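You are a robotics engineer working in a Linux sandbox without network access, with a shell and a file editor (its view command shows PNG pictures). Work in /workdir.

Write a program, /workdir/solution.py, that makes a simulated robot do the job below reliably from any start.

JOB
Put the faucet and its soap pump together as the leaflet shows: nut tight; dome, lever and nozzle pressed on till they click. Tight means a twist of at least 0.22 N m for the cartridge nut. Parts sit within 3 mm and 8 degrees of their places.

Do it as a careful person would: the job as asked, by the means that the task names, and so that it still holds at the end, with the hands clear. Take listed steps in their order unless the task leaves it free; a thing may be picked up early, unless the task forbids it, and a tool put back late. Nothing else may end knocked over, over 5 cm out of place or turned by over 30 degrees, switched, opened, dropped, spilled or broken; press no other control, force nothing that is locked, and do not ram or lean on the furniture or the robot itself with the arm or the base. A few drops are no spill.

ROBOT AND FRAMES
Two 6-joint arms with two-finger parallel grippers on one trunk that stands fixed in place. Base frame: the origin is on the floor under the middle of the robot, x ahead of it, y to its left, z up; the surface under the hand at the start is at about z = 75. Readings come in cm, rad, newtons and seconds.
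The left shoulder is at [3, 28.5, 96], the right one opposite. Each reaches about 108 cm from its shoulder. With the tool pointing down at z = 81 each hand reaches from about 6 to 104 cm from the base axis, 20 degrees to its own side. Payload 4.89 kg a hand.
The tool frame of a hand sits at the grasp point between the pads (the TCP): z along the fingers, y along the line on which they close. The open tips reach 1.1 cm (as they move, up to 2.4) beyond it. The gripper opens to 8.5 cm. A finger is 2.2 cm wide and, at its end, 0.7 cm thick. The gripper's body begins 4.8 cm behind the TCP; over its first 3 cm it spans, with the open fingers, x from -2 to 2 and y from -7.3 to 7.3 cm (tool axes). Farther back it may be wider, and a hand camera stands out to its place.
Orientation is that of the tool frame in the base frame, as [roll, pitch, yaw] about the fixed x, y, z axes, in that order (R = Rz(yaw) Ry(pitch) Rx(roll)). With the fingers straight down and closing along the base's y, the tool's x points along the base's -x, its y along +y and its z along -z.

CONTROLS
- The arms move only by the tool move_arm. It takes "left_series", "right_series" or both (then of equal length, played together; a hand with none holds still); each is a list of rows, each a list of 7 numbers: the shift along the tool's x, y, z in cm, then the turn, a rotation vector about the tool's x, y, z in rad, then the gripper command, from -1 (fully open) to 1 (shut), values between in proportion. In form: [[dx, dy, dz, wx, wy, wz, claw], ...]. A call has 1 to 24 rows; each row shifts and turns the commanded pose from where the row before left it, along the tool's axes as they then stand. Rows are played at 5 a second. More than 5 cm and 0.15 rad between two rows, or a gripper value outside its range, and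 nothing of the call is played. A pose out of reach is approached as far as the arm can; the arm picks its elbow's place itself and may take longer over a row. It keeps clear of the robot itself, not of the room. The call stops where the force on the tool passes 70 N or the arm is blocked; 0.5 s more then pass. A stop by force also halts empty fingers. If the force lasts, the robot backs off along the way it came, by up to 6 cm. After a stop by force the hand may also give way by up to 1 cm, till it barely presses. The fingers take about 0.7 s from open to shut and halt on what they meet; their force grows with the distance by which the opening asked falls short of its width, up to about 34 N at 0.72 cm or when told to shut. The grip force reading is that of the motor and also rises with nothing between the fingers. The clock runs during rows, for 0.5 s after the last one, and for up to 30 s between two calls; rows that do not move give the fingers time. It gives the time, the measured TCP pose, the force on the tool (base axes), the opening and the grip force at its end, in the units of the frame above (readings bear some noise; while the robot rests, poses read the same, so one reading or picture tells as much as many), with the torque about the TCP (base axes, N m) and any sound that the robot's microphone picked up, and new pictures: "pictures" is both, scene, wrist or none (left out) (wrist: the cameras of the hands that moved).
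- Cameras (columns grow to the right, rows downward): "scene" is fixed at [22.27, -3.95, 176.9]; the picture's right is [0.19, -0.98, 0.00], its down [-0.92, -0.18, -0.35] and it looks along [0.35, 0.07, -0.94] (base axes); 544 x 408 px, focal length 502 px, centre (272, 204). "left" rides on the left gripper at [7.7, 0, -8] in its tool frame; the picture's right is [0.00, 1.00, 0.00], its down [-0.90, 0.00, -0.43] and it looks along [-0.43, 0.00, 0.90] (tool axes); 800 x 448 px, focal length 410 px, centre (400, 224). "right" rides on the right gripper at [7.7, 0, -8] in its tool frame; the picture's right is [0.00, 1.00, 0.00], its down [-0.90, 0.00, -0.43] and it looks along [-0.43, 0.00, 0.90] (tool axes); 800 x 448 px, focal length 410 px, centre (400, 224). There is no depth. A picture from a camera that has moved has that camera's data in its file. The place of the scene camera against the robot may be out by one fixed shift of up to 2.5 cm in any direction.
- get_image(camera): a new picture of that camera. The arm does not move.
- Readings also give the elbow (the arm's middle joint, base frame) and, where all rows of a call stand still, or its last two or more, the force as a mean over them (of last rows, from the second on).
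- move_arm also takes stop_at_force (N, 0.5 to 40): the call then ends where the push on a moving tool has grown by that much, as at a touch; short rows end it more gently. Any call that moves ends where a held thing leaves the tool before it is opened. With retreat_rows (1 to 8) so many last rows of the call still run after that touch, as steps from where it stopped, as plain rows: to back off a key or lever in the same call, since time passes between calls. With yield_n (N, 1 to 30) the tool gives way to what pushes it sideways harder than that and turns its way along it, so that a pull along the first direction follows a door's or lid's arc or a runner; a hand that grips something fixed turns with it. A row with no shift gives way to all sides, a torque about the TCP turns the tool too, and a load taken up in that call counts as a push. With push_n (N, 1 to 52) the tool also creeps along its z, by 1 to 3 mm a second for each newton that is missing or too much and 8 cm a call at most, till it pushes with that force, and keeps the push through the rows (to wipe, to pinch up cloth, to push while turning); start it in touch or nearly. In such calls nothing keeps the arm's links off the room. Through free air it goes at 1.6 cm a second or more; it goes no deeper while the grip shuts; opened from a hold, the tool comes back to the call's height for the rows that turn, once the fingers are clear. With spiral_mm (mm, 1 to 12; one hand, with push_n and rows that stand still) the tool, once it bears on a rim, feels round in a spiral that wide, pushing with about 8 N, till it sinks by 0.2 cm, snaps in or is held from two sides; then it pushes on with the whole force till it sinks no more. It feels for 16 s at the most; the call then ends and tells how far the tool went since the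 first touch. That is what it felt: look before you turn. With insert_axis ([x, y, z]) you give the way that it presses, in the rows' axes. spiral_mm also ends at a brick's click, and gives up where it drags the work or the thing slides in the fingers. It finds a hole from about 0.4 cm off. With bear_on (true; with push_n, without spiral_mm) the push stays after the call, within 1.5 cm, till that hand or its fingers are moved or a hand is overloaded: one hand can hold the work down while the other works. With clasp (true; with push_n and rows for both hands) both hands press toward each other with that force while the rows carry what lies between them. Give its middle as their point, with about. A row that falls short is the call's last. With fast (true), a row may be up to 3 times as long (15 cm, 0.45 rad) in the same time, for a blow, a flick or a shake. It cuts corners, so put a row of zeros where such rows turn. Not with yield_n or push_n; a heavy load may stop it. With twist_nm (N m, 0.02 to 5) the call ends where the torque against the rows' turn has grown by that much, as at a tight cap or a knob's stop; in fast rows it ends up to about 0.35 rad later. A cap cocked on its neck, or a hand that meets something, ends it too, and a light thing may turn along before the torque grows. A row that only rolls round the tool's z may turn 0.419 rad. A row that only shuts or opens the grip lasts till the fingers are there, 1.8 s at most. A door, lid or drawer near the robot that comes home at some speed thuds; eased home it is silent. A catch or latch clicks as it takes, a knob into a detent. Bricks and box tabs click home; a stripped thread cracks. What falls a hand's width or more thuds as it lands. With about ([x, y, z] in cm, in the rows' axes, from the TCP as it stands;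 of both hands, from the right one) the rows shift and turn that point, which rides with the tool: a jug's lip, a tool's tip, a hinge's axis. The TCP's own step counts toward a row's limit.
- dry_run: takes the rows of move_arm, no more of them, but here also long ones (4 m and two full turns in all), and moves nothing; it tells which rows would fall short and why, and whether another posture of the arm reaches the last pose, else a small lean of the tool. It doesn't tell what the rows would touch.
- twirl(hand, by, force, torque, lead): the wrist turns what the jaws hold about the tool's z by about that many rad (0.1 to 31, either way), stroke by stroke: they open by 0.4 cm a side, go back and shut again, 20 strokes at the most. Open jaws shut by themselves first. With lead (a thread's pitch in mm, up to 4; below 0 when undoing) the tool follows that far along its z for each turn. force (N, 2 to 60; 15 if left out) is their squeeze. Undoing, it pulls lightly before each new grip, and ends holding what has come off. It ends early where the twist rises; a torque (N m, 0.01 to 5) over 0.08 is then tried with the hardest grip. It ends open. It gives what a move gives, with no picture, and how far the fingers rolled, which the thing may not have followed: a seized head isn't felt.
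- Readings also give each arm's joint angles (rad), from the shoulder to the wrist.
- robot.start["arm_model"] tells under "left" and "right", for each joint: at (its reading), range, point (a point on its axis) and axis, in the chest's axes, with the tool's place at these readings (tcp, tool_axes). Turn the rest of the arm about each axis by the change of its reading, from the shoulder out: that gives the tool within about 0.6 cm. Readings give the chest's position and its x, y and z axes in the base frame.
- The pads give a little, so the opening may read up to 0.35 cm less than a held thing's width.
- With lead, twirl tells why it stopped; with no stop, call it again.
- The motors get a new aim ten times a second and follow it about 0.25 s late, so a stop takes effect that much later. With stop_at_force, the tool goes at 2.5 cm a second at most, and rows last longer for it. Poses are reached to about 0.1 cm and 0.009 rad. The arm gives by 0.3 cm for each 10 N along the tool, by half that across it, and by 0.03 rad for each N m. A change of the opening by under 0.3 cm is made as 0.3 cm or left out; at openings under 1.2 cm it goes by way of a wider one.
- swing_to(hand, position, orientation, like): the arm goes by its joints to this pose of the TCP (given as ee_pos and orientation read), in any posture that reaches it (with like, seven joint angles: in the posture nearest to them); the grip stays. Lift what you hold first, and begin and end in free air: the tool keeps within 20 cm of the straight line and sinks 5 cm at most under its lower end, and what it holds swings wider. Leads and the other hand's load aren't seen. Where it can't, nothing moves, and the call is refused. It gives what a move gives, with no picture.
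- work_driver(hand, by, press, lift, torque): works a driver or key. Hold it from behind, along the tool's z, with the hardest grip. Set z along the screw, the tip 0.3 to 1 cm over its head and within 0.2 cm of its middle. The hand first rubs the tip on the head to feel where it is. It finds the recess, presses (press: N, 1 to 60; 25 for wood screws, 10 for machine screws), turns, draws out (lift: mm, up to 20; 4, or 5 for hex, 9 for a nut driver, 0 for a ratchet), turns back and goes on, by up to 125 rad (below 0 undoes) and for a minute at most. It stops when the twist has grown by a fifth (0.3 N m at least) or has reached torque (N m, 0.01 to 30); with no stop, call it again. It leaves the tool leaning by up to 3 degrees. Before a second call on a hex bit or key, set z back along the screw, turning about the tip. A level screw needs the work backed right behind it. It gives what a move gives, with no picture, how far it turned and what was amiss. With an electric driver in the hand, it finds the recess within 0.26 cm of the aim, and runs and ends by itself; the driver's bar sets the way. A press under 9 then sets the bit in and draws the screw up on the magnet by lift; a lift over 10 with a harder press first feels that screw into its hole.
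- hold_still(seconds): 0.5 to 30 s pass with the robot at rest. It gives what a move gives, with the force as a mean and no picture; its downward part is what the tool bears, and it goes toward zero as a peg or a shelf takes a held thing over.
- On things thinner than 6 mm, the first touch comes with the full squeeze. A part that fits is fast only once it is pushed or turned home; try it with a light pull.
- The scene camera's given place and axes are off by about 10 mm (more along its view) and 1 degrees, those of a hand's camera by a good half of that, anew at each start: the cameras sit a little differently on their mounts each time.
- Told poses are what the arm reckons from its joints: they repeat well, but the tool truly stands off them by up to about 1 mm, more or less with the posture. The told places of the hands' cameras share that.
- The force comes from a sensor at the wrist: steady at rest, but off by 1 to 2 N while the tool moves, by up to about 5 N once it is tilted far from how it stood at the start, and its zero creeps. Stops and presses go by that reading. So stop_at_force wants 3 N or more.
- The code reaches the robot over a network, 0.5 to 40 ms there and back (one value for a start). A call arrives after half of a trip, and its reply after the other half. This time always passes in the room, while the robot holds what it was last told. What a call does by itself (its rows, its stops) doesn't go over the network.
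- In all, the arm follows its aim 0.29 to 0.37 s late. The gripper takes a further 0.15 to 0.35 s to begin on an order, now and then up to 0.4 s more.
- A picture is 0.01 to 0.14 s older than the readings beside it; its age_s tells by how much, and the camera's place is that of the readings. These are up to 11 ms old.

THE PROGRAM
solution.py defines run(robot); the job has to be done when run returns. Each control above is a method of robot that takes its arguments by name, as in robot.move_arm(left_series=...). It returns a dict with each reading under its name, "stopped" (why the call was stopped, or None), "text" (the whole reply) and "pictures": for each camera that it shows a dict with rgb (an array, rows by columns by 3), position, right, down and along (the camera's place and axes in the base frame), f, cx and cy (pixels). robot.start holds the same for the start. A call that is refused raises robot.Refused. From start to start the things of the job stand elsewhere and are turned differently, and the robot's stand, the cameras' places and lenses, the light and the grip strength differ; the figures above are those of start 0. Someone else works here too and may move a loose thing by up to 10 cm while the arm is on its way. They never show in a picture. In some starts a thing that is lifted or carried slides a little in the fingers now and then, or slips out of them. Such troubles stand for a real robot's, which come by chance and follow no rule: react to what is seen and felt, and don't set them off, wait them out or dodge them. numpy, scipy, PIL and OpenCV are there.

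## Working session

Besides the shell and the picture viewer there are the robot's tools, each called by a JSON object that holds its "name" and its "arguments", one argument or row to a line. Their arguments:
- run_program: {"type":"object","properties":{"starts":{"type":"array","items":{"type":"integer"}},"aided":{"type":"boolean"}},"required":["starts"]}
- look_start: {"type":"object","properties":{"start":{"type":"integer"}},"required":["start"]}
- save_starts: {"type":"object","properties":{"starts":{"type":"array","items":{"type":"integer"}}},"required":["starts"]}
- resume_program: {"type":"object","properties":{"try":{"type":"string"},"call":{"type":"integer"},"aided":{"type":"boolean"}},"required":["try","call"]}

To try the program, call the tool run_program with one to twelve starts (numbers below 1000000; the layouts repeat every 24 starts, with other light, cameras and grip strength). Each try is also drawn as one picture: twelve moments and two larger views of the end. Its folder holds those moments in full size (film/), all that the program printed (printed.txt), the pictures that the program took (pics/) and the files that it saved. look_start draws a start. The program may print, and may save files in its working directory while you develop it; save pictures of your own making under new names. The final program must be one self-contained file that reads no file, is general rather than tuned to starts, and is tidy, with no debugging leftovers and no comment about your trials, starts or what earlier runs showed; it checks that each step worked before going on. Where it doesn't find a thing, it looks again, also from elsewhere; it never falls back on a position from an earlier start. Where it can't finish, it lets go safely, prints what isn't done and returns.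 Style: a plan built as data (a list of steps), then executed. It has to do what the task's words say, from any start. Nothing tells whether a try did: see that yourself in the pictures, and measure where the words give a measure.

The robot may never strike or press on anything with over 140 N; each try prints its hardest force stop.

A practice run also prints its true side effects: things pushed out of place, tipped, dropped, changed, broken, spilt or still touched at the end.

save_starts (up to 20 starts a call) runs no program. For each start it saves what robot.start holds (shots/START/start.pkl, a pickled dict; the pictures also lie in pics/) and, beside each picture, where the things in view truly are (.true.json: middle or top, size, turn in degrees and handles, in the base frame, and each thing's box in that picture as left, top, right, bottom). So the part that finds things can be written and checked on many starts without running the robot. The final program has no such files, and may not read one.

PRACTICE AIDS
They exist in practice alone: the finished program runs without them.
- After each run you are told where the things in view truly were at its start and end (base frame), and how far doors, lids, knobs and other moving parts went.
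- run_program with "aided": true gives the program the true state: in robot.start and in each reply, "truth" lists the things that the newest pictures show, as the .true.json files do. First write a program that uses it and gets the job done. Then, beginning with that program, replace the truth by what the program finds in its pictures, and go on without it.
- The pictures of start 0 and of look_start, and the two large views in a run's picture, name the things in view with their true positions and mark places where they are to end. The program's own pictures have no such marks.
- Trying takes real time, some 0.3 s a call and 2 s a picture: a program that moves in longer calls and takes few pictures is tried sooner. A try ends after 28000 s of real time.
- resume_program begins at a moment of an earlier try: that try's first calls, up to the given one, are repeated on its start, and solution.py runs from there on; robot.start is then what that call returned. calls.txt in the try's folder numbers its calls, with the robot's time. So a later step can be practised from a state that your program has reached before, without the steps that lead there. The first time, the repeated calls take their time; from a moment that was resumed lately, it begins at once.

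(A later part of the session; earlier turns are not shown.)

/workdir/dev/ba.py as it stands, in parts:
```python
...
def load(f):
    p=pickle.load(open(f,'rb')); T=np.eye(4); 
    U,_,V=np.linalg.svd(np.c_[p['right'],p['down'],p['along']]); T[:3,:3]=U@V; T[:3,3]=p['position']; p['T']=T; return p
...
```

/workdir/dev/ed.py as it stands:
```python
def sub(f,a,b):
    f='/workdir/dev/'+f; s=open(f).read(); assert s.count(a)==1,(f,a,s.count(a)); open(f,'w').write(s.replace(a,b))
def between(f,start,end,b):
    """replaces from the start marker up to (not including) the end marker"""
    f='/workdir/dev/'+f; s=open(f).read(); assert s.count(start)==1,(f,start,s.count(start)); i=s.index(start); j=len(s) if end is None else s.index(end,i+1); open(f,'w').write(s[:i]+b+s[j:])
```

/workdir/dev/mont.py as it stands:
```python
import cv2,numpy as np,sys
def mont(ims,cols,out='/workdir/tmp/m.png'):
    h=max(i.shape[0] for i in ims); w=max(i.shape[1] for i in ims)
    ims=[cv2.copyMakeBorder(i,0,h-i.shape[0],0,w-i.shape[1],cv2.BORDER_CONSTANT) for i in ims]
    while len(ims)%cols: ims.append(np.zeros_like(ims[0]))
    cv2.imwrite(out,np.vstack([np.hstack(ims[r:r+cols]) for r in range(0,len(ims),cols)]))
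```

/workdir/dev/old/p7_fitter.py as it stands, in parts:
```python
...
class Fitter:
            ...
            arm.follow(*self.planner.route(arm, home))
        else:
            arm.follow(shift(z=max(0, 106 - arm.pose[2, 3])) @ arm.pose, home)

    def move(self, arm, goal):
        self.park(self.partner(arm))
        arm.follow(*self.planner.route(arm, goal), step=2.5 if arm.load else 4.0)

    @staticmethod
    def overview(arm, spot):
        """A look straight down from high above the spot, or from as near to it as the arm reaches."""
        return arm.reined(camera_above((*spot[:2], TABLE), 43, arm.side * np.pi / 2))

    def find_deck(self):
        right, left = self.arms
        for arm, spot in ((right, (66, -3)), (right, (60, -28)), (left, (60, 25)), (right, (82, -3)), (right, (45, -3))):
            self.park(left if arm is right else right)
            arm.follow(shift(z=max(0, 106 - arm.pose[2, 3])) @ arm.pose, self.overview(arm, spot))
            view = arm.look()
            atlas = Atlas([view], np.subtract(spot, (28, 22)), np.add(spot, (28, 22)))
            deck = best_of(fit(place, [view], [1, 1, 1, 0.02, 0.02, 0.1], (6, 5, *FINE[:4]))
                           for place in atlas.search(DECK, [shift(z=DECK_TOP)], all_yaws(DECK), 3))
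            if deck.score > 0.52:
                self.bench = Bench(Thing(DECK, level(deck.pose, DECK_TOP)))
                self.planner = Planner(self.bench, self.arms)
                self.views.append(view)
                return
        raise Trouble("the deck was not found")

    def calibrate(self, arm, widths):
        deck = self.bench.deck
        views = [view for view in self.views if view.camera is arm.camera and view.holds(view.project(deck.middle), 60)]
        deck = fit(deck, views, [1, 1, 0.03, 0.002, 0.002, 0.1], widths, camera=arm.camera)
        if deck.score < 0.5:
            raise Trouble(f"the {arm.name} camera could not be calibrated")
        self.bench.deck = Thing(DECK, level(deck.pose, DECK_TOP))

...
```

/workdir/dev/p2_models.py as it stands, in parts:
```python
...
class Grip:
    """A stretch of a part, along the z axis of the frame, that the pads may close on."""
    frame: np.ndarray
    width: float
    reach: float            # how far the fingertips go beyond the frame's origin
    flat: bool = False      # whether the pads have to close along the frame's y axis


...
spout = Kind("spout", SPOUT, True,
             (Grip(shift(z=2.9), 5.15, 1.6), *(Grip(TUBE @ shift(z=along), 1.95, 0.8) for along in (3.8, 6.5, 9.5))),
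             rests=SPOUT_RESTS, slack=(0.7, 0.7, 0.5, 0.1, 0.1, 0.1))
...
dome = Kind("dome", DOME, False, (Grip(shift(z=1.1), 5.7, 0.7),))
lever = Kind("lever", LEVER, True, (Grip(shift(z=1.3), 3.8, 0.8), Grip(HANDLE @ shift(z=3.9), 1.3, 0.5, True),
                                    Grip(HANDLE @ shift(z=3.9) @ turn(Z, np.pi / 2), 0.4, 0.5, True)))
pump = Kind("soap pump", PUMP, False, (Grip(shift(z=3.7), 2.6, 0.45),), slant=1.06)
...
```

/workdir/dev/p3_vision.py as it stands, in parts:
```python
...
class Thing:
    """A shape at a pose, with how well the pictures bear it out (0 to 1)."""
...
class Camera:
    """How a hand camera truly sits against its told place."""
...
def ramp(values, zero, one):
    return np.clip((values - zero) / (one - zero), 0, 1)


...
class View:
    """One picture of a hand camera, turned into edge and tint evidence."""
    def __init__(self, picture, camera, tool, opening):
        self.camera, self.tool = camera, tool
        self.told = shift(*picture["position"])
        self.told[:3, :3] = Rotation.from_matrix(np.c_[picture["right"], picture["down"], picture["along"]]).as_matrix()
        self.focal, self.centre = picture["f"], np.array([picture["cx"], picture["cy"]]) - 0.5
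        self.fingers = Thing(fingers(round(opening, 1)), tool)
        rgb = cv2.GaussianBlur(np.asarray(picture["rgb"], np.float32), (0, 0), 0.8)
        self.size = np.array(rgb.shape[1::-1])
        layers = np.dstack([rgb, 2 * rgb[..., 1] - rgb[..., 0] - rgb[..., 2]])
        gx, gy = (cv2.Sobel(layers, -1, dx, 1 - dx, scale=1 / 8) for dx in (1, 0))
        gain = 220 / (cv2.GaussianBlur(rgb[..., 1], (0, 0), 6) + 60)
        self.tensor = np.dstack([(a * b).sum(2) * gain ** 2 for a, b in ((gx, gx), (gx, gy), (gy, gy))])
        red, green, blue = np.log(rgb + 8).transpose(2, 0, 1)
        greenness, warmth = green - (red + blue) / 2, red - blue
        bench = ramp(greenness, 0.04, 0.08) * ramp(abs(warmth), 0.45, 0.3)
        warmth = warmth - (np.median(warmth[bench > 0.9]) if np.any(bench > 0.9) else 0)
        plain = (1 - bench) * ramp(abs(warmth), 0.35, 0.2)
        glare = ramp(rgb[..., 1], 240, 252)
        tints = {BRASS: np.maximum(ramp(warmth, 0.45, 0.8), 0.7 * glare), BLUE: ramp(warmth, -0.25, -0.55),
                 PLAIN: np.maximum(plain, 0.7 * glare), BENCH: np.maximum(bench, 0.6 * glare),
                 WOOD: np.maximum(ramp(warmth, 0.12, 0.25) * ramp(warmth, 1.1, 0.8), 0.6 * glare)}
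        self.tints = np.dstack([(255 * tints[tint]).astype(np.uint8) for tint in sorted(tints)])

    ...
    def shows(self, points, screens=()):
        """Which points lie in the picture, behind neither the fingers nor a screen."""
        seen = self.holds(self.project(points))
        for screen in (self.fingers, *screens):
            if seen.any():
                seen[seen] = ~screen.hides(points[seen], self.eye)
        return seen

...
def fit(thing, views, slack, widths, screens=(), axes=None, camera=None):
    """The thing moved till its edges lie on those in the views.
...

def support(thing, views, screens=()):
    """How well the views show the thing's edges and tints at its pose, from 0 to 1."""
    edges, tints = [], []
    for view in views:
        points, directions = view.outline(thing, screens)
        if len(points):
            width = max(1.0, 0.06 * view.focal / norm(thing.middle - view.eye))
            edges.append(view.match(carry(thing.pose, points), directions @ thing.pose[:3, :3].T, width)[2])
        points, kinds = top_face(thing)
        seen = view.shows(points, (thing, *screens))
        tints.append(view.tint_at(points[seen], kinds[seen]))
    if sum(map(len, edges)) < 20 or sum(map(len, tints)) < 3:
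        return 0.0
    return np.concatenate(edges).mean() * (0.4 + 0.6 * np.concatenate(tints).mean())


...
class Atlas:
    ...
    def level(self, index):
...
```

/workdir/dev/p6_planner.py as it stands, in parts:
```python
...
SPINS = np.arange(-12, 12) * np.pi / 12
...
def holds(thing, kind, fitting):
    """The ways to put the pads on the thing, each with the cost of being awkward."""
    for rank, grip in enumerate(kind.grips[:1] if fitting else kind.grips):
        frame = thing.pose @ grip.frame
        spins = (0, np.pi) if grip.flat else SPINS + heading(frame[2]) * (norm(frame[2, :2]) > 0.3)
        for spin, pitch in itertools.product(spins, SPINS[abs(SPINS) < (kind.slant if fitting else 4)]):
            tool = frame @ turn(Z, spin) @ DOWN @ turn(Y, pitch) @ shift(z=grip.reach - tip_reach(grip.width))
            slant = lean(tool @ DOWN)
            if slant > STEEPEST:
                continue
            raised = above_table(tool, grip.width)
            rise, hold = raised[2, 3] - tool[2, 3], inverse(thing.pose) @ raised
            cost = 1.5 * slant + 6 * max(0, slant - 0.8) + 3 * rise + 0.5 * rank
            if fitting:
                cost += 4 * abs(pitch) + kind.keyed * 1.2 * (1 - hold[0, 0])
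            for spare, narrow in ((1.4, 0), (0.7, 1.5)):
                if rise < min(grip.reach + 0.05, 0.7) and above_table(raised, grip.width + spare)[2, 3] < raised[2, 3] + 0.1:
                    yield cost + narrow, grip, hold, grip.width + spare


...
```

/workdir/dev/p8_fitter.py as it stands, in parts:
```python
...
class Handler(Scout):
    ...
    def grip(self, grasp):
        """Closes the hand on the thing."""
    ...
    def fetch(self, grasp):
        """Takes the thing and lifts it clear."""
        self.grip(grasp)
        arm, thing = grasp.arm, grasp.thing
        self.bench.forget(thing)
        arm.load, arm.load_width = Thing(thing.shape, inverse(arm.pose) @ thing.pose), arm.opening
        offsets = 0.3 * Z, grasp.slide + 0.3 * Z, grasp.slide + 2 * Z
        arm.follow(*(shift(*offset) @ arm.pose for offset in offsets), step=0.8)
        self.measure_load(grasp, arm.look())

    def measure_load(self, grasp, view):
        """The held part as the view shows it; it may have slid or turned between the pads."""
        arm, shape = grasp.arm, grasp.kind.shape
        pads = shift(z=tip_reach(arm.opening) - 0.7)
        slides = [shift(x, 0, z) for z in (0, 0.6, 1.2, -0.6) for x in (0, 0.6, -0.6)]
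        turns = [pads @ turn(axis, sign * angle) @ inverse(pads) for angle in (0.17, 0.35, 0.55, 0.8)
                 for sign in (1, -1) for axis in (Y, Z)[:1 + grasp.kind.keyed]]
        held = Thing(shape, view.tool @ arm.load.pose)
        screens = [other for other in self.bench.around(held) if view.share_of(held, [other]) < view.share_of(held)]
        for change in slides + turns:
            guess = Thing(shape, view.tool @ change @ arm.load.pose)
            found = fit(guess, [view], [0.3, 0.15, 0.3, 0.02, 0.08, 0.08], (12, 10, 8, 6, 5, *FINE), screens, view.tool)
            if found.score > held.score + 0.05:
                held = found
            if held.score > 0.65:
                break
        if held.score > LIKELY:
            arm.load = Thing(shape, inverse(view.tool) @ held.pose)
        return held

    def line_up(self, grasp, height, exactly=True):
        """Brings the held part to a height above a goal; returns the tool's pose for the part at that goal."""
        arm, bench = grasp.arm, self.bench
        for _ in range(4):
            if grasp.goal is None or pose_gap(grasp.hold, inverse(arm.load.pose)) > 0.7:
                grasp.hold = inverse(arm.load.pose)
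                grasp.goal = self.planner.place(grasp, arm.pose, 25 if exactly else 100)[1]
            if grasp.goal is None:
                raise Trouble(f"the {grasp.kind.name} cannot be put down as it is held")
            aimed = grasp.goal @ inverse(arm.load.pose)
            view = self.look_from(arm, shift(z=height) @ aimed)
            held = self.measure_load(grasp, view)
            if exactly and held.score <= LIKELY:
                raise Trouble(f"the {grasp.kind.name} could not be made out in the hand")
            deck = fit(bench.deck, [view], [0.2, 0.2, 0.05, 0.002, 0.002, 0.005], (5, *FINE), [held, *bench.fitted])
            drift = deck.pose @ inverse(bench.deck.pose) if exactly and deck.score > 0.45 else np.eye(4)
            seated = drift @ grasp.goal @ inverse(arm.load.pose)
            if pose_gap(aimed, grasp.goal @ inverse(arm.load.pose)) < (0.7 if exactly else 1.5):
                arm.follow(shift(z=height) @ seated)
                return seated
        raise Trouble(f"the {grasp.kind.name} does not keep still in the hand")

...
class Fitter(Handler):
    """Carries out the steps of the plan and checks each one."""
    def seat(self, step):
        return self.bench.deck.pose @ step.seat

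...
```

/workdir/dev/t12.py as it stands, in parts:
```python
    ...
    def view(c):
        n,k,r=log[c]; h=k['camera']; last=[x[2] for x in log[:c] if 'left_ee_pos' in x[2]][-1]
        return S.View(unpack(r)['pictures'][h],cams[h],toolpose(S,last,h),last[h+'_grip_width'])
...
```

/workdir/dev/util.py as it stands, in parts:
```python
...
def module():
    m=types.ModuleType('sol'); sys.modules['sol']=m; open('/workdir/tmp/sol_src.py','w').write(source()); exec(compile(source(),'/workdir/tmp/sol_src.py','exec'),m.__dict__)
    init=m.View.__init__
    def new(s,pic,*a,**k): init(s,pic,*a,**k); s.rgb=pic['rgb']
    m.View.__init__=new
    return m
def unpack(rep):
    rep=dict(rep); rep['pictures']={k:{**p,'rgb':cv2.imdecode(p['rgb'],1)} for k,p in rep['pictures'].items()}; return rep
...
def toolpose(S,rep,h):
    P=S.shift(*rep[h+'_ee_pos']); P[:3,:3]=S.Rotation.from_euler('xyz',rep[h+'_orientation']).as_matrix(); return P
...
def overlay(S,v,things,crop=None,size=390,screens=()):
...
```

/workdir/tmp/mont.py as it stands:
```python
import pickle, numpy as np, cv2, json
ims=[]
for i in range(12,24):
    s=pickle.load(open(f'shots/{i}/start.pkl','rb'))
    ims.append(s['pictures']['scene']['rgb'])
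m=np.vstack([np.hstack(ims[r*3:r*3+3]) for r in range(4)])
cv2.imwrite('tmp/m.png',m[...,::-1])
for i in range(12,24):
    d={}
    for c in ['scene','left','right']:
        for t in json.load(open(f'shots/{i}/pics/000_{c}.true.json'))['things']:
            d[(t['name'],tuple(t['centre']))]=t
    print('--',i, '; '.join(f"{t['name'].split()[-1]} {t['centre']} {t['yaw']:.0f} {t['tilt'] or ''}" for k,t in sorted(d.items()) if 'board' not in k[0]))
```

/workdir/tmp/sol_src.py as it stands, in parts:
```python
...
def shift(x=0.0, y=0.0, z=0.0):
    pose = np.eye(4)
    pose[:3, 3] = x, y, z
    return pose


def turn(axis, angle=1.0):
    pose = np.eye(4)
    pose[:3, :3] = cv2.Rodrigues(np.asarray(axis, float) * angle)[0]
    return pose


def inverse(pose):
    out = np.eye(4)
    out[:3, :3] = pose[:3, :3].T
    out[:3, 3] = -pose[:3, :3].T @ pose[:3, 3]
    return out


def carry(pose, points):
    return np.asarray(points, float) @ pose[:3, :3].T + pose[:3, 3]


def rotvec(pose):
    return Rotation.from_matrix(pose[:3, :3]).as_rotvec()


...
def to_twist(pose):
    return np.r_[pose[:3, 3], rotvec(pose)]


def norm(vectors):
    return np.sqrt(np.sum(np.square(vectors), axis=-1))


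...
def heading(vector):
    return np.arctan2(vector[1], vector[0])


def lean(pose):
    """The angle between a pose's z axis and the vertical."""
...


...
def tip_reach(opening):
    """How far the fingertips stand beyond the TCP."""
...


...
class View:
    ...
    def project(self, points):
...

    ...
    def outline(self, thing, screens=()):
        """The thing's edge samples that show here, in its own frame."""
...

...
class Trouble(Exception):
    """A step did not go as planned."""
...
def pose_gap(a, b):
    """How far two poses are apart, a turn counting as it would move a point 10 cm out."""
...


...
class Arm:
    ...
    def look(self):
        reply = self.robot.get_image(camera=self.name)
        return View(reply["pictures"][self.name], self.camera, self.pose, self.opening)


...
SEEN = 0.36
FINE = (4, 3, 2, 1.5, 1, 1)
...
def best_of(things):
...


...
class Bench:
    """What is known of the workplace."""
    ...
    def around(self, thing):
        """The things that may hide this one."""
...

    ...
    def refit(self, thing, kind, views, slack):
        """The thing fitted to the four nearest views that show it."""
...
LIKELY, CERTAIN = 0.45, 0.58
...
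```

View /workdir/tmp/m.png

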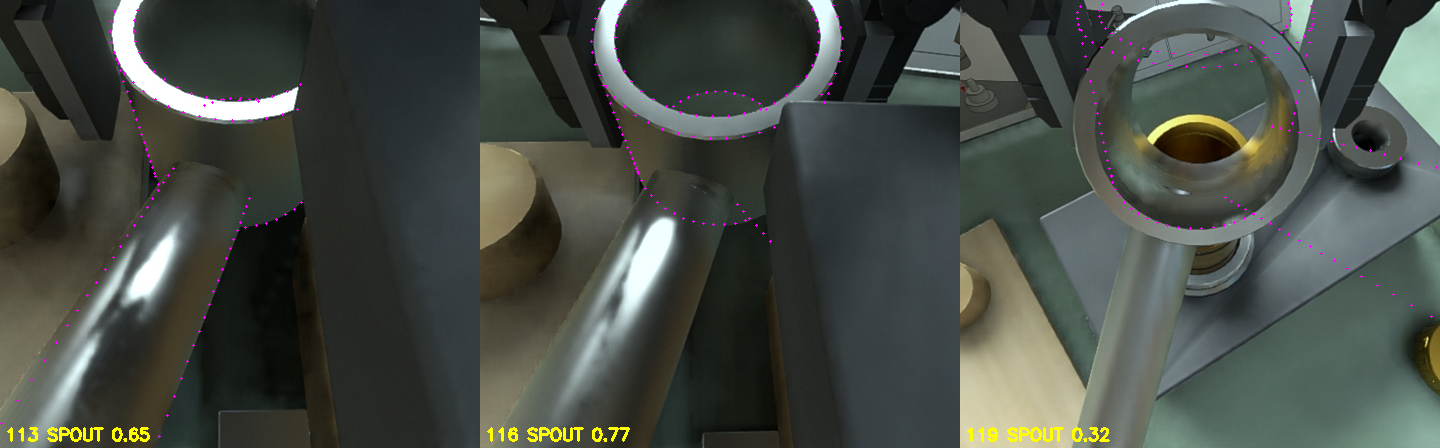

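```bash
cd /workdir/dev; python - <<'EOF'
from ed import *
between('p8_fitter.py','    def measure_load(self','    def line_up(self','''    @staticmethod
    def measure_load(grasp, view):
        """The held part as the view shows it; it may have slid or turned between the pads."""
        def fitted(pose, widths):
            return fit(Thing(grasp.kind.shape, pose), [view], [0.4, 0.15, 0.4, 0.02, 0.12, 0.12], widths, axes=pads)

        pads = view.tool @ shift(z=tip_reach(grasp.arm.opening) - grasp.grip.reach)
        known = view.tool @ grasp.arm.load.pose
        held = fitted(known, (12, 10, 8, 6, 5, *FINE))
        if held.score < 0.68:
            changes = [shift(x, 0, z) for x in (0, -0.7, 0.7) for z in (0, 0.7, 1.4, -0.7)]
            changes += [shift(z=z) @ turn(Y, pitch) @ turn(Z, spin) for pitch in np.arange(-5, 6) * 0.18 for z in (0, 0.7)
                        for spin in ((0, -0.25, 0.25) if grasp.kind.keyed else (0,))]
            rough = sorted((fitted(pads @ change @ inverse(pads) @ known, (20, 15, 11, 8, 5, 3)) for change in changes),
                           key=lambda thing: -thing.score)
            other = best_of(fitted(thing.pose, (8, 6, 5, *FINE)) for thing in rough[:4])
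            if other.score > held.score + 0.06:
                held = other
        return held

''')
sub('p8_fitter.py','''        self.measure_load(grasp, arm.look())
''','')
sub('p8_fitter.py','''            if exactly and held.score <= LIKELY:
                raise Trouble(f"the {grasp.kind.name} could not be made out in the hand")
''','''            if held.score > SEEN:
                arm.load = Thing(held.shape, inverse(view.tool) @ held.pose)
            elif exactly:
                raise Trouble(f"the {grasp.kind.name} could not be made out in the hand")
''')
sub('p3_vision.py',"glare = ramp(rgb[..., 1], 240, 252)","glare = ramp(rgb.min(2), 195, 225)")
EOF
cat > t13.py <<'EOF'
"""in-hand measurement: perturb the prior, see whether it comes back"""
from util import *
S=module(); cv2.setNumThreads(1); kinds={id(k.shape):k for k in S.LOOSE}
def held(run):
    d=glob.glob(f'/workdir/runs/{run}')[0]; log=pickle.load(open(d+'/log.pkl','rb')); fits=pickle.load(open(d+'/fits.pkl','rb')); best={}
    for f in fits:
        n,k,r=log[f['call']]; h=k['camera']; last=[x[2] for x in log[:f['call']] if 'left_ee_pos' in x[2]][-1]; T=toolpose(S,last,h)
        if f['shape']!='DECK' and last[h+'_finger_force']>15 and last[h+'_grip_width']>.2 and T[2,3]>87 and f['score']>best.get(f['call'],(0,))[0]: best[f['call']]=(f['score'],f,h,last,T)
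    for c,(s,f,h,last,T) in best.items():
        yield c,s,kinds[id(getattr(S,f['shape']))],S.View(unpack(log[c][2])['pictures'][h],S.Camera(f['corr']),T,last[h+'_grip_width']),f['pose'],last[h+'_grip_width']
def measure(k,v,pose,w):
    arm=types.SimpleNamespace(opening=w,load=S.Thing(k.shape,S.inverse(v.tool)@pose)); g=types.SimpleNamespace(arm=arm,kind=k,grip=k.grips[0])
    return S.Fitter.measure_load(g,v)
if __name__=='__main__':
  rng=np.random.default_rng(0)
  for run in sys.argv[1:]:
    for c,s,k,v,pose,w in held(run):
        t=measure(k,v,pose,w); out=f'{run} {c} {k.name[-7:]} was {s:.2f} now {t.score:.2f} d {S.pose_gap(t.pose,pose):.1f} |'; t0=time.time()
        for ch in (S.shift(rng.uniform(-.5,.5),0,-rng.uniform(.3,1.2)),S.shift(0,0,-rng.uniform(0,.6))@S.turn(S.Y,rng.uniform(-.7,.7))@S.turn(S.Z,rng.uniform(-.2,.2))):
            P=v.tool@S.shift(z=1); u=measure(k,v,P@ch@S.inverse(P)@t.pose,w); e=S.inverse(t.pose)@u.pose
            out+=f' {u.score:.2f} {S.norm(e[:3,3]):.2f} {np.degrees(S.norm(S.rotvec(e)) if k.keyed else S.lean(e)):.0f} |'
        print(out,round(time.time()-t0),flush=True)
EOF
(python t13.py 015_start0 015_start2 > ../tmp/a.txt &  python t13.py 015_start12 015_start22 > ../tmp/b.txt; wait); cat ../tmp/a.txt ../tmp/b.txt
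```

```text
015_start0 56 ng ring was 0.88 now 0.88 d 0.0 | 0.88 0.03 0 | 0.89 0.03 0 | 2
015_start0 119 spout was 0.32 now 0.40 d 4.5 | 0.48 0.60 13 | 0.46 1.13 11 | 11
015_start0 162 spout was 0.82 now 0.82 d 0.0 | 0.83 0.01 0 | 0.76 0.02 3 | 6
015_start0 182 ng ring was 0.90 now 0.90 d 0.0 | 0.90 0.03 0 | 0.91 0.03 0 | 3
015_start0 200 rtridge was 0.61 now 0.63 d 0.2 | 0.62 0.24 2 | 0.62 0.17 1 | 12
015_start0 219 dge nut was 0.76 now 0.68 d 0.0 | 0.68 0.02 0 | 0.69 0.01 0 | 3
015_start0 249 dome was 0.77 now 0.77 d 0.0 | 0.72 0.08 2 | 0.78 0.00 0 | 2
015_start0 270 lever was 0.85 now 0.85 d 0.0 | 0.85 0.01 0 | 0.84 0.06 0 | 11
015_start0 294 ap pump was 0.69 now 0.69 d 0.1 | 0.64 0.36 2 | 0.68 0.02 0 | 4
015_start0 315 nozzle was 0.83 now 0.83 d 0.0 | 0.81 0.09 0 | 0.75 0.45 7 | 4
015_start2 58 ng ring was 0.82 now 0.82 d 0.0 | 0.82 0.05 0 | 0.81 0.04 0 | 2
015_start2 121 spout was 0.83 now 0.88 d 0.3 | 0.88 0.01 0 | 0.78 0.31 5 | 12
015_start2 141 ng ring was 0.81 now 0.81 d 0.0 | 0.81 0.04 0 | 0.82 0.03 0 | 0
015_start2 159 rtridge was 0.75 now 0.74 d 0.0 | 0.74 0.08 0 | 0.73 0.04 0 | 9
015_start2 179 dge nut was 0.91 now 0.91 d 0.0 | 0.91 0.01 0 | 0.90 0.04 0 | 2
015_start2 209 dome was 0.83 now 0.83 d 0.0 | 0.83 0.00 0 | 0.82 0.01 0 | 2
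015_start2 229 lever was 0.84 now 0.84 d 0.0 | 0.84 0.06 0 | 0.85 0.01 0 | 3
015_start2 250 ap pump was 0.68 now 0.68 d 0.2 | 0.68 0.01 0 | 0.68 0.31 2 | 2
015_start2 270 nozzle was 0.89 now 0.89 d 0.0 | 0.73 0.83 2 | 0.91 0.03 1 | 3
015_start12 57 ng ring was 0.86 now 0.86 d 0.0 | 0.87 0.00 0 | 0.86 0.07 1 | 3
015_start12 99 spout was 0.94 now 0.93 d 0.0 | 0.85 0.79 2 | 0.94 0.01 0 | 5
015_start12 176 rtridge was 0.62 now 0.64 d 0.2 | 0.63 0.17 1 | 0.63 0.25 2 | 12
015_start12 195 dge nut was 0.39 now 0.62 d 0.0 | 0.62 0.01 0 | 0.61 0.01 0 | 3
015_start12 226 dge nut was 0.76 now 0.76 d 0.0 | 0.76 0.01 0 | 0.76 0.07 1 | 0
015_start12 260 dome was 0.89 now 0.89 d 0.0 | 0.89 0.00 0 | 0.89 0.00 0 | 3
015_start12 281 lever was 0.89 now 0.89 d 0.0 | 0.89 0.02 0 | 0.89 0.00 0 | 7
015_start12 303 ap pump was 0.77 now 0.78 d 0.0 | 0.78 0.02 0 | 0.67 1.15 11 | 5
015_start12 322 nozzle was 0.93 now 0.93 d 0.0 | 0.87 0.34 1 | 0.81 0.40 10 | 0
015_start22 56 ng ring was 0.89 now 0.89 d 0.0 | 0.89 0.06 0 | 0.89 0.07 0 | 2
015_start22 99 spout was 0.94 now 0.93 d 0.0 | 0.92 0.01 0 | 0.93 0.01 0 | 6
015_start22 157 ng ring was 0.88 now 0.87 d 0.0 | 0.87 0.00 0 | 0.87 0.03 0 | 3
015_start22 197 rtridge was 0.79 now 0.77 d 0.0 | 0.79 0.10 0 | 0.78 0.05 0 | 7
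015_start22 216 dge nut was 0.70 now 0.74 d 0.0 | 0.74 0.03 0 | 0.76 0.01 0 | 2
015_start22 246 dome was 0.79 now 0.79 d 0.0 | 0.80 0.00 0 | 0.80 0.00 0 | 3
015_start22 267 lever was 0.80 now 0.80 d 0.0 | 0.79 0.09 1 | 0.80 0.01 0 | 5
015_start22 286 ap pump was 0.69 now 0.69 d 0.1 | 0.68 0.23 1 | 0.69 0.07 1 | 2
015_start22 306 nozzle was 0.83 now 0.83 d 0.0 | 0.80 0.07 0 | 0.83 0.03 0 | 5
```

```bash
cd /workdir/dev; python - <<'EOF'
from ed import *
sub('p8_fitter.py',"        if held.score < 0.68:\n","        if held.score < 0.8 or pose_gap(held.pose, known) > 0.25:\n")
EOF
cat > t14.py <<'EOF'
from t13 import *
ims=[]
for run,cg,c in (('015_start0',113,119),('013_start0',None,104),('013_start8',None,None)):
    d=f'/workdir/runs/{run}'; log=pickle.load(open(d+'/log.pkl','rb')); fits=pickle.load(open(d+'/fits.pkl','rb'))
    sp=sorted({f['call'] for f in fits if f['shape']=='SPOUT'}); print(run,sp)
    def st(c):
        h=log[c][1]['camera']; last=[x[2] for x in log[:c] if 'left_ee_pos' in x[2]][-1]; return h,toolpose(S,last,h),last[h+'_grip_width'],last[h+'_finger_force']
    if c is None: c=[x for x in sp if st(x)[3]>15][0]
    if cg is None: cg=[x for x in sp if x<c and st(x)[3]<15][-1]
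    f=[f for f in fits if f['call']==cg and f['shape']=='SPOUT'][0]; load=S.inverse(st(cg)[1])@f['pose']
    h,T,w,_=st(c); v=S.View(unpack(log[c][2])['pictures'][h],S.Camera(f['corr']),T,w); t=measure(S.spout,v,T@load,w)
    P=T@S.shift(z=S.tip_reach(w)-1.6); tw=S.to_twist(S.inverse(P)@t.pose@S.inverse(T@load)@P)
    print(c,round(t.score,2),tw[:3],np.degrees(tw[3:])); ims.append(overlay(S,v,[t])[::-1,::-1][:,140:660].copy())
mont(ims,3)
EOF
python t14.py
```

```text
015_start0 [109, 113, 116, 119, 135, 142, 149, 152, 156, 159, 162, 170]
119 0.4 [-0.19 -0.    0.17] [ -5.02  39.52 -13.5 ]
013_start0 [90, 94, 99, 102, 104, 107]
104 0.48 [-0.67 -0.03  0.16] [ -1.83  17.48 -11.87]
013_start8 [62, 66, 70, 72, 74, 81, 91, 93, 95, 100, 108, 112, 117, 124]
70 0.45 [-0.37 -0.07  1.19] [ -1.94  20.87 -14.47]
```

View /workdir/tmp/m.png

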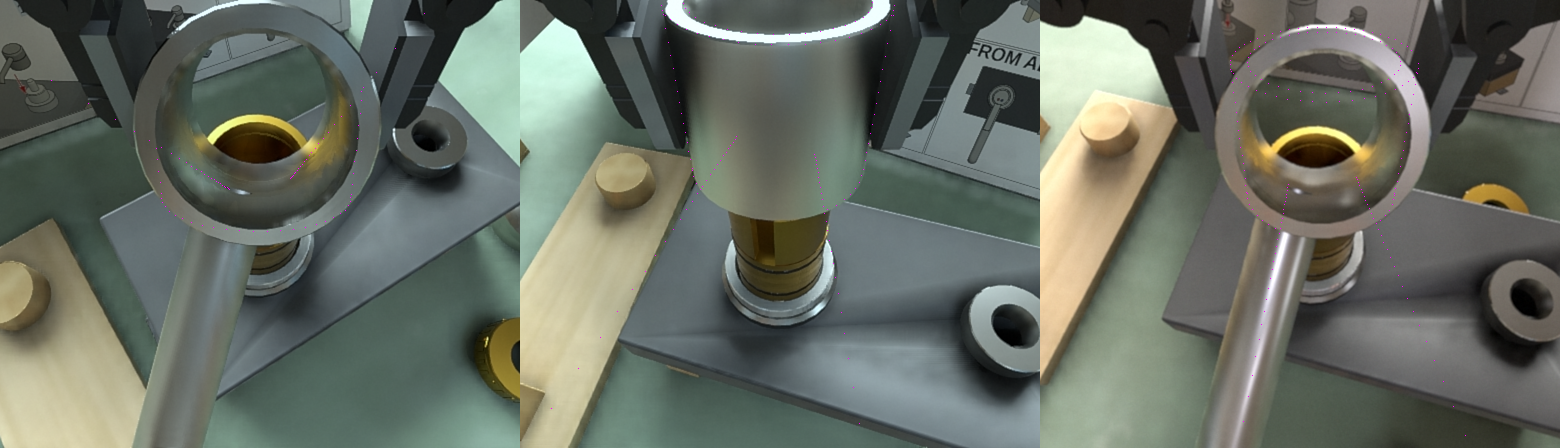

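```bash
cd /workdir/dev; cat > t15.py <<'EOF'
from t13 import *
ims=[]; rng=np.random.default_rng(1); keep=[]
for run,cg,c in (('015_start0',113,119),('013_start0',99,104),('013_start8',66,70)):
    d=f'/workdir/runs/{run}'; log=pickle.load(open(d+'/log.pkl','rb')); fits=pickle.load(open(d+'/fits.pkl','rb'))
    def st(c):
        h=log[c][1]['camera']; last=[x[2] for x in log[:c] if 'left_ee_pos' in x[2]][-1]; return h,toolpose(S,last,h),last[h+'_grip_width'],last[h+'_finger_force']
    f=[f for f in fits if f['call']==cg and f['shape']=='SPOUT'][0]; load=S.inverse(st(cg)[1])@f['pose']
    h,T,w,F=st(c); v=S.View(unpack(log[c][2])['pictures'][h],S.Camera(f['corr']),T,w)
    P=T@S.shift(z=S.tip_reach(w)-1.6); res=[]
    for i in range(500):
        ch=S.shift(rng.uniform(-1.5,1.5),0,rng.uniform(-1,2.5))@S.turn(S.Y,rng.uniform(-1,1))@S.turn(S.Z,rng.uniform(-.3,.3))
        res.append(S.fit(S.Thing(S.SPOUT,P@ch@S.inverse(P)@T@load),[v],[.6,.15,.6,.02,.2,.2],(24,18,13,9,6,4),axes=P))
    res=[S.fit(t,[v],[.4,.15,.4,.02,.12,.12],(8,6,5,*S.FINE),axes=P) for t in sorted(res,key=lambda t:-t.score)[:10]]
    for t in sorted(res,key=lambda t:-t.score)[:3]:
        tw=S.to_twist(S.inverse(P)@t.pose@S.inverse(T@load)@P); print(run,c,F,round(t.score,2),tw[:3],np.degrees(tw[3:]),'hold',S.to_twist(load)[:3],np.degrees(S.lean(load@S.DOWN)).round(),'lean tool',np.degrees(S.lean(T@S.DOWN)).round())
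    t=S.best_of(res); keep.append((run,cg,c,t.pose))
    im=np.ascontiguousarray(v.rgb[...,::-1])
    for q in v.project(S.carry(t.pose,v.outline(t)[0])): cv2.circle(im,(int(q[0]),int(q[1])),2,(255,0,255),-1)
    ims.append(im[::-1,::-1][:,140:660].copy())
mont(ims,3); pickle.dump(keep,open('/workdir/tmp/pivots.pkl','wb'))
EOF
python t15.py; grep -E "^\[(6[6-9]|70)\]" ../runs/013_start8/dev.txt | cut -c1-150 | head -5
```

```text
015_start0 119 33.3 0.52 [0.33 0.09 1.91] [ -8.11  46.86 -14.47] hold [-0.08  0.04  3.4 ] 1.0 lean tool 5.0
015_start0 119 33.3 0.48 [ 1.75 -0.03 -0.82] [ 0.14 -3.47 -7.75] hold [-0.08  0.04  3.4 ] 1.0 lean tool 5.0
015_start0 119 33.3 0.44 [-0.07 -0.01  0.38] [ -2.24  29.36 -11.19] hold [-0.08  0.04  3.4 ] 1.0 lean tool 5.0
013_start0 104 33.0 0.52 [-0.03  0.04 -0.59] [ -2.64  15.74 -13.91] hold [-0.12  0.13  3.35] 2.0 lean tool 6.0
013_start0 104 33.0 0.51 [-0.68 -0.09  0.05] [ -2.02  16.61 -12.94] hold [-0.12  0.13  3.35] 2.0 lean tool 6.0
013_start0 104 33.0 0.5 [-1.4  -0.16  1.91] [-2.17 40.73 -6.09] hold [-0.12  0.13  3.35] 2.0 lean tool 6.0
013_start8 70 33.7 0.74 [0.94 0.03 0.46] [  0.83 -51.92   0.75] hold [ 0.03 -0.05  3.45] 0.0 lean tool 0.0
013_start8 70 33.7 0.66 [0.93 0.06 0.52] [ -2.37 -52.35   0.88] hold [ 0.03 -0.05  3.45] 0.0 lean tool 0.0
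013_start8 70 33.7 0.65 [0.92 0.04 0.54] [  2.78 -52.41  -6.67] hold [ 0.03 -0.05  3.45] 0.0 lean tool 0.0
[66]   fit SPOUT 0.7 moved [0.05 0.04 0.  ] [ 0.2 -0.4 -0.5] in deck [ 9.82 -6.6  -6.24]
[67] move_arm r 1 {} pos [56.48, -4.1, 79.12] F [0.2, 0.0, 0.1] w 5.2 33.6 
[70]   fit SPOUT 0.29 moved [0.1  0.   0.02] [-0.2  1.1 -1. ] in deck [ 0.11 -0.    9.23]
[70]   fit SPOUT 0.4 moved [ 0.2   0.06 -0.37] [ 0.1 -0.7 -0.9] in deck [0.21 0.06 8.24]
[70]   fit SPOUT 0.36 moved [ 0.23 -0.02 -0.19] [-0.2 -0.2 -1.5] in deck [0.82 0.13 9.02]
```

View /workdir/tmp/m.png

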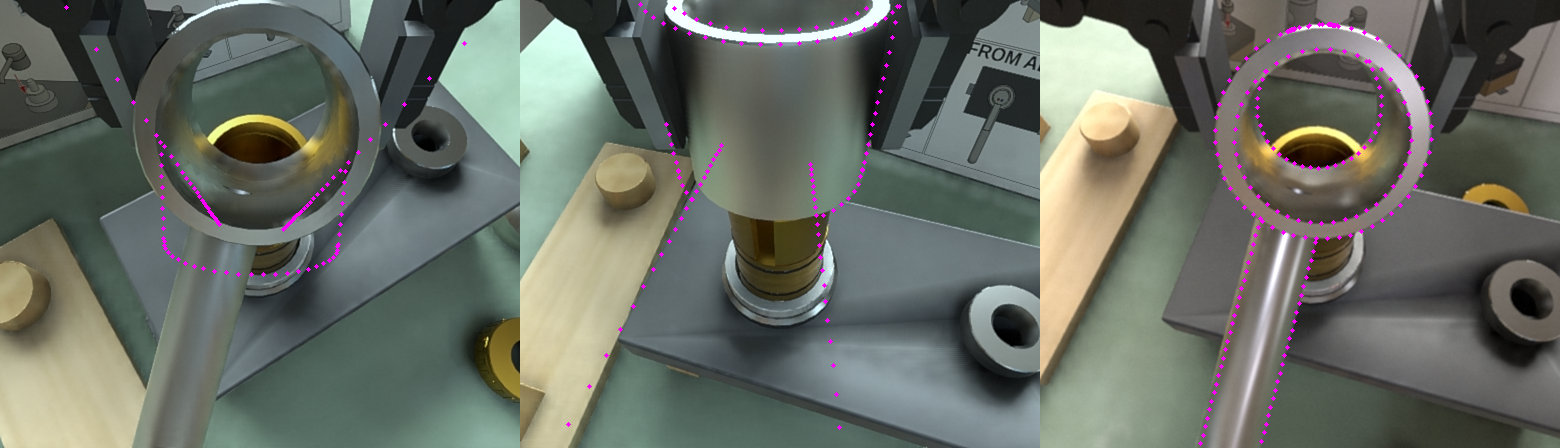

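```bash
cd /workdir/dev; cat > t16.py <<'EOF'
from util import *
S=module()
for d in sorted(glob.glob('/workdir/runs/01[1235]*')):
    try: log=pickle.load(open(d+'/log.pkl','rb')); fits=pickle.load(open(d+'/fits.pkl','rb'))
    except Exception: continue
    def st(c):
        h=log[c][1]['camera']; last=[x[2] for x in log[:c] if 'left_ee_pos' in x[2]][-1]; return h,toolpose(S,last,h),last[h+'_grip_width'],last[h+'_finger_force'],last
    best={}
    for f in fits:
        if f['shape']=='SPOUT' and f['score']>best.get(f['call'],{'score':0})['score']: best[f['call']]=f
    load=None
    for c,f in sorted(best.items()):
        h,T,w,F,last=st(c)
        if F<15: load=S.inverse(T)@f['pose']; t0=last['time_s']; T0=T; c0=c
        elif T[2,3]>88 and w>4.5:
            P=T@S.shift(z=.3); tw=S.to_twist(S.inverse(P)@f['pose']@S.inverse(T@load)@P)
            print(d[-12:],c,h[0],'F',F,'w',w,'sc',round(f['score'],2),'dt',round(last['time_s']-t0),'hold z',load[2,3].round(2),'spin',np.degrees(S.heading(-load[:3,0]*[-1,1,1])).round(),'d',tw[[0,2]].round(1),np.degrees(tw[4:]).round(),'tq',last[h+'_torque'],'Fz',last[h+'_force'][2])
EOF
python t16.py
```

```text
/011_start15 67 l F 34.5 w 4.99 sc 0.86 dt 12 hold z 10.36 spin -1.0 d [ 0. -7.] [-0. -0.] tq [0.02, -0.2, 0.01] Fz -2.3
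s/012_start0 86 l F 33.5 w 5.2 sc 0.75 dt 13 hold z 10.27 spin -15.0 d [-0.1 -6.8] [-0. -0.] tq [-0.06, -0.2, -0.01] Fz -1.9
s/012_start7 100 r F 32.7 w 5.06 sc 0.9 dt 13 hold z 10.22 spin -1.0 d [-0.1 -6.8] [ 0. -2.] tq [0.03, 0.0, 0.0] Fz -2.2
s/013_start0 99 l F 33.5 w 5.01 sc 0.26 dt 8 hold z 3.42 spin -14.0 d [-0.5  0.6] [1. 2.] tq [0.05, -0.06, 0.03] Fz 9.4
s/013_start0 102 l F 33.7 w 5.01 sc 0.28 dt 11 hold z 3.42 spin -14.0 d [-0.7  0.7] [5. 2.] tq [-0.08, 0.12, -0.01] Fz -2.5
s/013_start0 104 l F 33.0 w 5.01 sc 0.24 dt 13 hold z 3.42 spin -14.0 d [0.2 1.5] [8. 2.] tq [-0.12, 0.08, -0.01] Fz -2.4
s/013_start1 87 l F 39.4 w 5.0 sc 0.89 dt 7 hold z 3.39 spin -0.0 d [-0.  0.] [0. 0.] tq [-0.03, -0.08, 0.01] Fz -1.7
/013_start10 72 l F 29.8 w 5.19 sc 0.87 dt 10 hold z 3.26 spin 46.0 d [ 0. -0.] [1. 1.] tq [0.07, -0.03, -0.01] Fz -1.4
/013_start11 74 l F 31.0 w 5.0 sc 0.86 dt 13 hold z 3.31 spin -30.0 d [0.2 0. ] [-4.  0.] tq [0.06, -0.1, 0.01] Fz -2.0
/013_start11 76 l F 30.4 w 5.0 sc 0.87 dt 14 hold z 3.31 spin -30.0 d [0.1 0. ] [-4.  1.] tq [0.01, -0.02, 0.01] Fz -2.0
/013_start12 87 l F 25.0 w 5.03 sc 0.94 dt 7 hold z 3.42 spin -0.0 d [0.1 0. ] [-1.  0.] tq [-0.11, -0.2, 0.01] Fz -2.3
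s/013_start5 72 l F 26.7 w 5.04 sc 0.82 dt 9 hold z 3.41 spin -29.0 d [-0. -0.] [-2.  1.] tq [-0.1, -0.03, 0.02] Fz -1.7
s/013_start6 86 l F 35.7 w 4.99 sc 0.92 dt 7 hold z 3.51 spin -0.0 d [ 0.  -0.1] [-2.  0.] tq [-0.04, -0.13, 0.01] Fz -2.8
s/013_start7 118 r F 31.8 w 5.06 sc 0.93 dt 7 hold z 3.46 spin 2.0 d [0.1 0. ] [-4.  1.] tq [-0.06, 0.0, 0.0] Fz -2.8
s/013_start7 120 r F 32.0 w 5.06 sc 0.91 dt 9 hold z 3.46 spin 2.0 d [ 0.1 -0. ] [-4.  1.] tq [0.0, -0.14, 0.0] Fz -2.4
s/013_start8 70 r F 33.7 w 5.2 sc 0.42 dt 9 hold z 3.45 spin -15.0 d [0.1 1.3] [1. 0.] tq [-0.05, -0.04, -0.01] Fz -1.3
s/013_start8 72 r F 33.1 w 5.2 sc 0.34 dt 10 hold z 3.45 spin -15.0 d [0.2 1.9] [3. 1.] tq [0.03, 0.09, -0.03] Fz -1.7
s/013_start8 74 r F 33.7 w 5.2 sc 0.38 dt 12 hold z 3.45 spin -15.0 d [0.1 2. ] [5. 1.] tq [-0.03, -0.06, -0.05] Fz -3.3
s/013_start8 81 r F 33.9 w 5.2 sc 0.41 dt 23 hold z 3.45 spin -15.0 d [-0.   2.1] [3. 2.] tq [0.08, -0.1, -0.01] Fz -3.0
s/013_start8 117 r F 33.8 w 5.03 sc 0.85 dt 10 hold z 3.26 spin -0.0 d [-0.   0.1] [0. 0.] tq [-0.01, -0.03, -0.02] Fz -3.3
s/013_start9 92 r F 38.0 w 5.2 sc 0.91 dt 8 hold z 3.5 spin 46.0 d [-0.  0.] [ 0. -0.] tq [0.1, 0.11, -0.01] Fz -2.0
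s/015_start0 119 l F 33.3 w 5.2 sc 0.32 dt 12 hold z 3.4 spin -15.0 d [-0.4  0.2] [ 14. -45.] tq [0.03, -0.07, 0.01] Fz 1.6
s/015_start0 162 r F 33.5 w 5.01 sc 0.82 dt 12 hold z 3.35 spin -1.0 d [0. 0.] [0. 0.] tq [-0.02, -0.08, 0.0] Fz -2.0
/015_start12 99 l F 25.1 w 5.03 sc 0.94 dt 11 hold z 3.36 spin -0.0 d [-0. -0.] [-0. -0.] tq [-0.08, -0.11, 0.01] Fz -3.2
/015_start17 140 r F 26.7 w 5.0 sc 0.86 dt 13 hold z 3.29 spin -1.0 d [0.  0.1] [ 1. -0.] tq [0.02, -0.14, 0.01] Fz -1.6
s/015_start2 121 l F 27.7 w 5.21 sc 0.83 dt 14 hold z 3.34 spin 47.0 d [0.3 0. ] [-8.  0.] tq [-0.1, 0.17, 0.02] Fz -2.4
/015_start22 99 l F 30.0 w 5.04 sc 0.94 dt 13 hold z 3.34 spin -30.0 d [0.2 0.1] [-2.  0.] tq [-0.09, -0.06, 0.0] Fz -1.4
s/015_start4 134 l F 41.8 w 5.2 sc 0.9 dt 11 hold z 3.41 spin -45.0 d [0. 0.] [-1.  1.] tq [0.15, -0.19, 0.01] Fz -2.0
s/015_start7 123 r F 32.7 w 5.06 sc 0.9 dt 11 hold z 3.39 spin 0.0 d [0. 0.] [-1.  0.] tq [-0.05, -0.08, 0.01] Fz -1.8
s/015_start9 99 r F 37.6 w 5.2 sc 0.82 dt 11 hold z 3.33 spin 46.0 d [ 0.5 -0.1] [-16.   1.] tq [0.21, 0.05, 0.03] Fz -2.2
s/015_start9 101 r F 37.5 w 5.2 sc 0.82 dt 14 hold z 3.33 spin 46.0 d [0.5 0. ] [-16.   1.] tq [0.17, 0.1, 0.07] Fz -1.5
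```

```bash
cd /workdir/dev; python - <<'EOF'
from ed import *
sub('p2_models.py',"    flat: bool = False      # whether the pads have to close along the frame's y axis\n","    sides: int = 0          # how many flats it has, one facing the frame's y axis; 0 if it is round\n")
sub('p2_models.py',"Grip(shift(z=2.9), 5.15, 1.6)","Grip(shift(z=2.9), 5.15, 1.6, 12)")
sub('p2_models.py',"1.3, 0.5, True)","1.3, 0.5, 2)")
sub('p2_models.py',"0.4, 0.5, True)","0.4, 0.5, 2)")
sub('p6_planner.py',"spins = (0, np.pi) if grip.flat else SPINS +","spins = SPINS[::24 // grip.sides] if grip.sides else SPINS +")
sub('p8_fitter.py',"tip_reach(grasp.arm.opening) - grasp.grip.reach)","tip_reach(grasp.arm.opening) - 0.4)")
sub('p8_fitter.py',"for pitch in np.arange(-5, 6) * 0.18 for z in (0, 0.7)","for pitch in np.arange(-7, 8) * 0.15 for z in (0, 0.7)")
sub('p8_fitter.py',"""                        for spin in ((0, -0.25, 0.25) if grasp.kind.keyed else (0,))]""","""                        for spin in ((0, -0.25, 0.25) if grasp.kind.keyed and not z else (0,))]""")
sub('p3_vision.py','''def support(thing, views, screens=()):
    """How well the views show the thing's edges and tints at its pose, from 0 to 1."""
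    edges, tints = [], []
    for view in views:
        points, directions = view.outline(thing, screens)
''','''def support(thing, views, screens=(), rivals=()):
    """How well the views show the thing's edges and tints, from 0 to 1; edges that the rivals explain do not count."""
    edges, tints = [], []
    for view in views:
        points, directions = view.outline(thing, screens)
        for rival in rivals:
            theirs = carry(rival.pose, rival.shape.edges(carry(inverse(rival.pose), view.eye), 0.08)[0])
            apart = cKDTree(view.project(theirs[view.shows(theirs, set(rivals) - {rival})])).query(
                view.project(carry(thing.pose, points)))[0] > 0.18 * view.focal / norm(thing.middle - view.eye)
            points, directions = points[apart], directions[apart]
''')
EOF
python t14.py | grep -v start; cat > t17.py <<'EOF'
"""ghost and true scores at the seats, from the views after each release"""
from util import *
S=module(); cv2.setNumThreads(1)
steps=[s for s in S.PLAN if s.mouth]
for run in sys.argv[1:]:
    d=f'/workdir/runs/{run}'; log=pickle.load(open(d+'/log.pkl','rb')); fits=pickle.load(open(d+'/fits.pkl','rb')); L=open(d+'/dev.txt').read().split('\n')
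    deck=[f for f in fits if f['shape']=='DECK' and f['score']>.7]; deck=S.Thing(S.DECK,S.level(deck[len(deck)//2]['pose'],82))
    ends=[(l.split('STEP ')[1].rsplit(' ',1)[0],int(l[1:l.index(']')])) for l in L if 'STEP' in l]
    def view(c):
        h=log[c][1]['camera']; last=[x[2] for x in log[:c] if 'left_ee_pos' in x[2]][-1]
        return S.View(unpack(log[c][2])['pictures'][h],S.Camera([f for f in fits if f['call']==c][0]['corr']),toolpose(S,last,h),last[h+'_grip_width'])
    after={a[0]:b[1] for a,b in zip(ends,ends[1:])}; out=run
    for i,s in enumerate(steps):
        b=S.Bench(deck); b.fitted=[S.Thing(x.kind.shape,deck.pose@x.seat) for x in steps[:i]]; riv=[deck,*b.fitted]
        def sc(views,hs):
            ts=[b.refit(S.Thing(s.kind.shape,S.shift(z=z)@deck.pose@s.seat),s.kind,views,s.kind.slack) for z in hs]
            return f"{max(t.score for t in ts):.2f}>{max(S.support(t,views,b.around(t),riv) for t in ts):.2f}"
        hs=[z for z in (0,.6,1.5,2.5,4,6.5) if z<s.mouth-s.seat[2,3]+.7]
        out+=f"\n  {s.kind.name[-8:]:9s} true {sc([view(after[s.title])],[0])}"
        if i: out+=f" ghost {sc([view(after[steps[i-1].title])],hs)}"
        if run=='015_start12' and i==2:
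            cs=[c for c in range(139,147) if log[c][0]=='get_image'][-3:]; corr=[f for f in fits if f['call']==146][0]['corr']
            fits+=[dict(call=c,corr=corr) for c in cs]; out+=' close ghost '+sc([view(c) for c in cs],hs)
    print(out,flush=True)
EOF
(python t17.py 015_start12 015_start2 > ../tmp/a.txt &  python t17.py 015_start9 015_start22 > ../tmp/b.txt; wait); paste ../tmp/a.txt ../tmp/b.txt
```

```text
119 0.51 [ 0.89 -0.01  0.52] [  0.36 -53.3    1.97]
104 0.49 [-0.67 -0.03  0.17] [ -1.64  17.54 -11.67]
70 0.75 [0.93 0.04 0.48] [ -0.1  -51.82   0.43]
015_start12	015_start9
  ing ring  true 0.92>0.92	  ing ring  true 0.87>0.88
  spout     true 0.90>0.90 ghost 0.26>0.19	  spout     true 0.73>0.69 ghost 0.15>0.09
  ing ring  true 0.00>0.00 ghost 0.44>0.14 close ghost 0.50>0.26	  ing ring  true 0.80>0.80 ghost 0.55>0.12
  artridge  true 0.77>0.76 ghost 0.00>0.00	  artridge  true 0.73>0.69 ghost 0.16>0.07
  idge nut  true 0.89>0.89 ghost 0.16>0.04	  idge nut  true 0.84>0.88 ghost 0.25>0.06
  dome      true 0.86>0.78 ghost 0.32>0.09	  dome      true 0.72>0.64 ghost 0.25>0.11
  lever     true 0.78>0.76 ghost 0.14>0.12	  lever     true 0.68>0.71 ghost 0.23>0.23
  oap pump  true 0.87>0.86 ghost 0.25>0.13	  oap pump  true 0.75>0.74 ghost 0.22>0.11
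  nozzle    true 0.79>0.80 ghost 0.28>0.17	  nozzle    true 0.73>0.72 ghost 0.18>0.05
015_start2	015_start22
  ing ring  true 0.84>0.84	  ing ring  true 0.81>0.80
  spout     true 0.72>0.66 ghost 0.22>0.21	  spout     true 0.82>0.78 ghost 0.24>0.21
  ing ring  true 0.79>0.76 ghost 0.67>0.23	  ing ring  true 0.85>0.85 ghost 0.48>0.13
  artridge  true 0.80>0.75 ghost 0.19>0.11	  artridge  true 0.71>0.56 ghost 0.17>0.08
  idge nut  true 0.86>0.89 ghost 0.26>0.09	  idge nut  true 0.85>0.90 ghost 0.42>0.02
  dome      true 0.67>0.71 ghost 0.24>0.10	  dome      true 0.77>0.71 ghost 0.16>0.04
  lever     true 0.79>0.79 ghost 0.28>0.29	  lever     true 0.78>0.78 ghost 0.26>0.21
  oap pump  true 0.70>0.73 ghost 0.21>0.09	  oap pump  true 0.79>0.80 ghost 0.22>0.14
  nozzle    true 0.79>0.81 ghost 0.17>0.06	  nozzle    true 0.67>0.69 ghost 0.29>0.11
```

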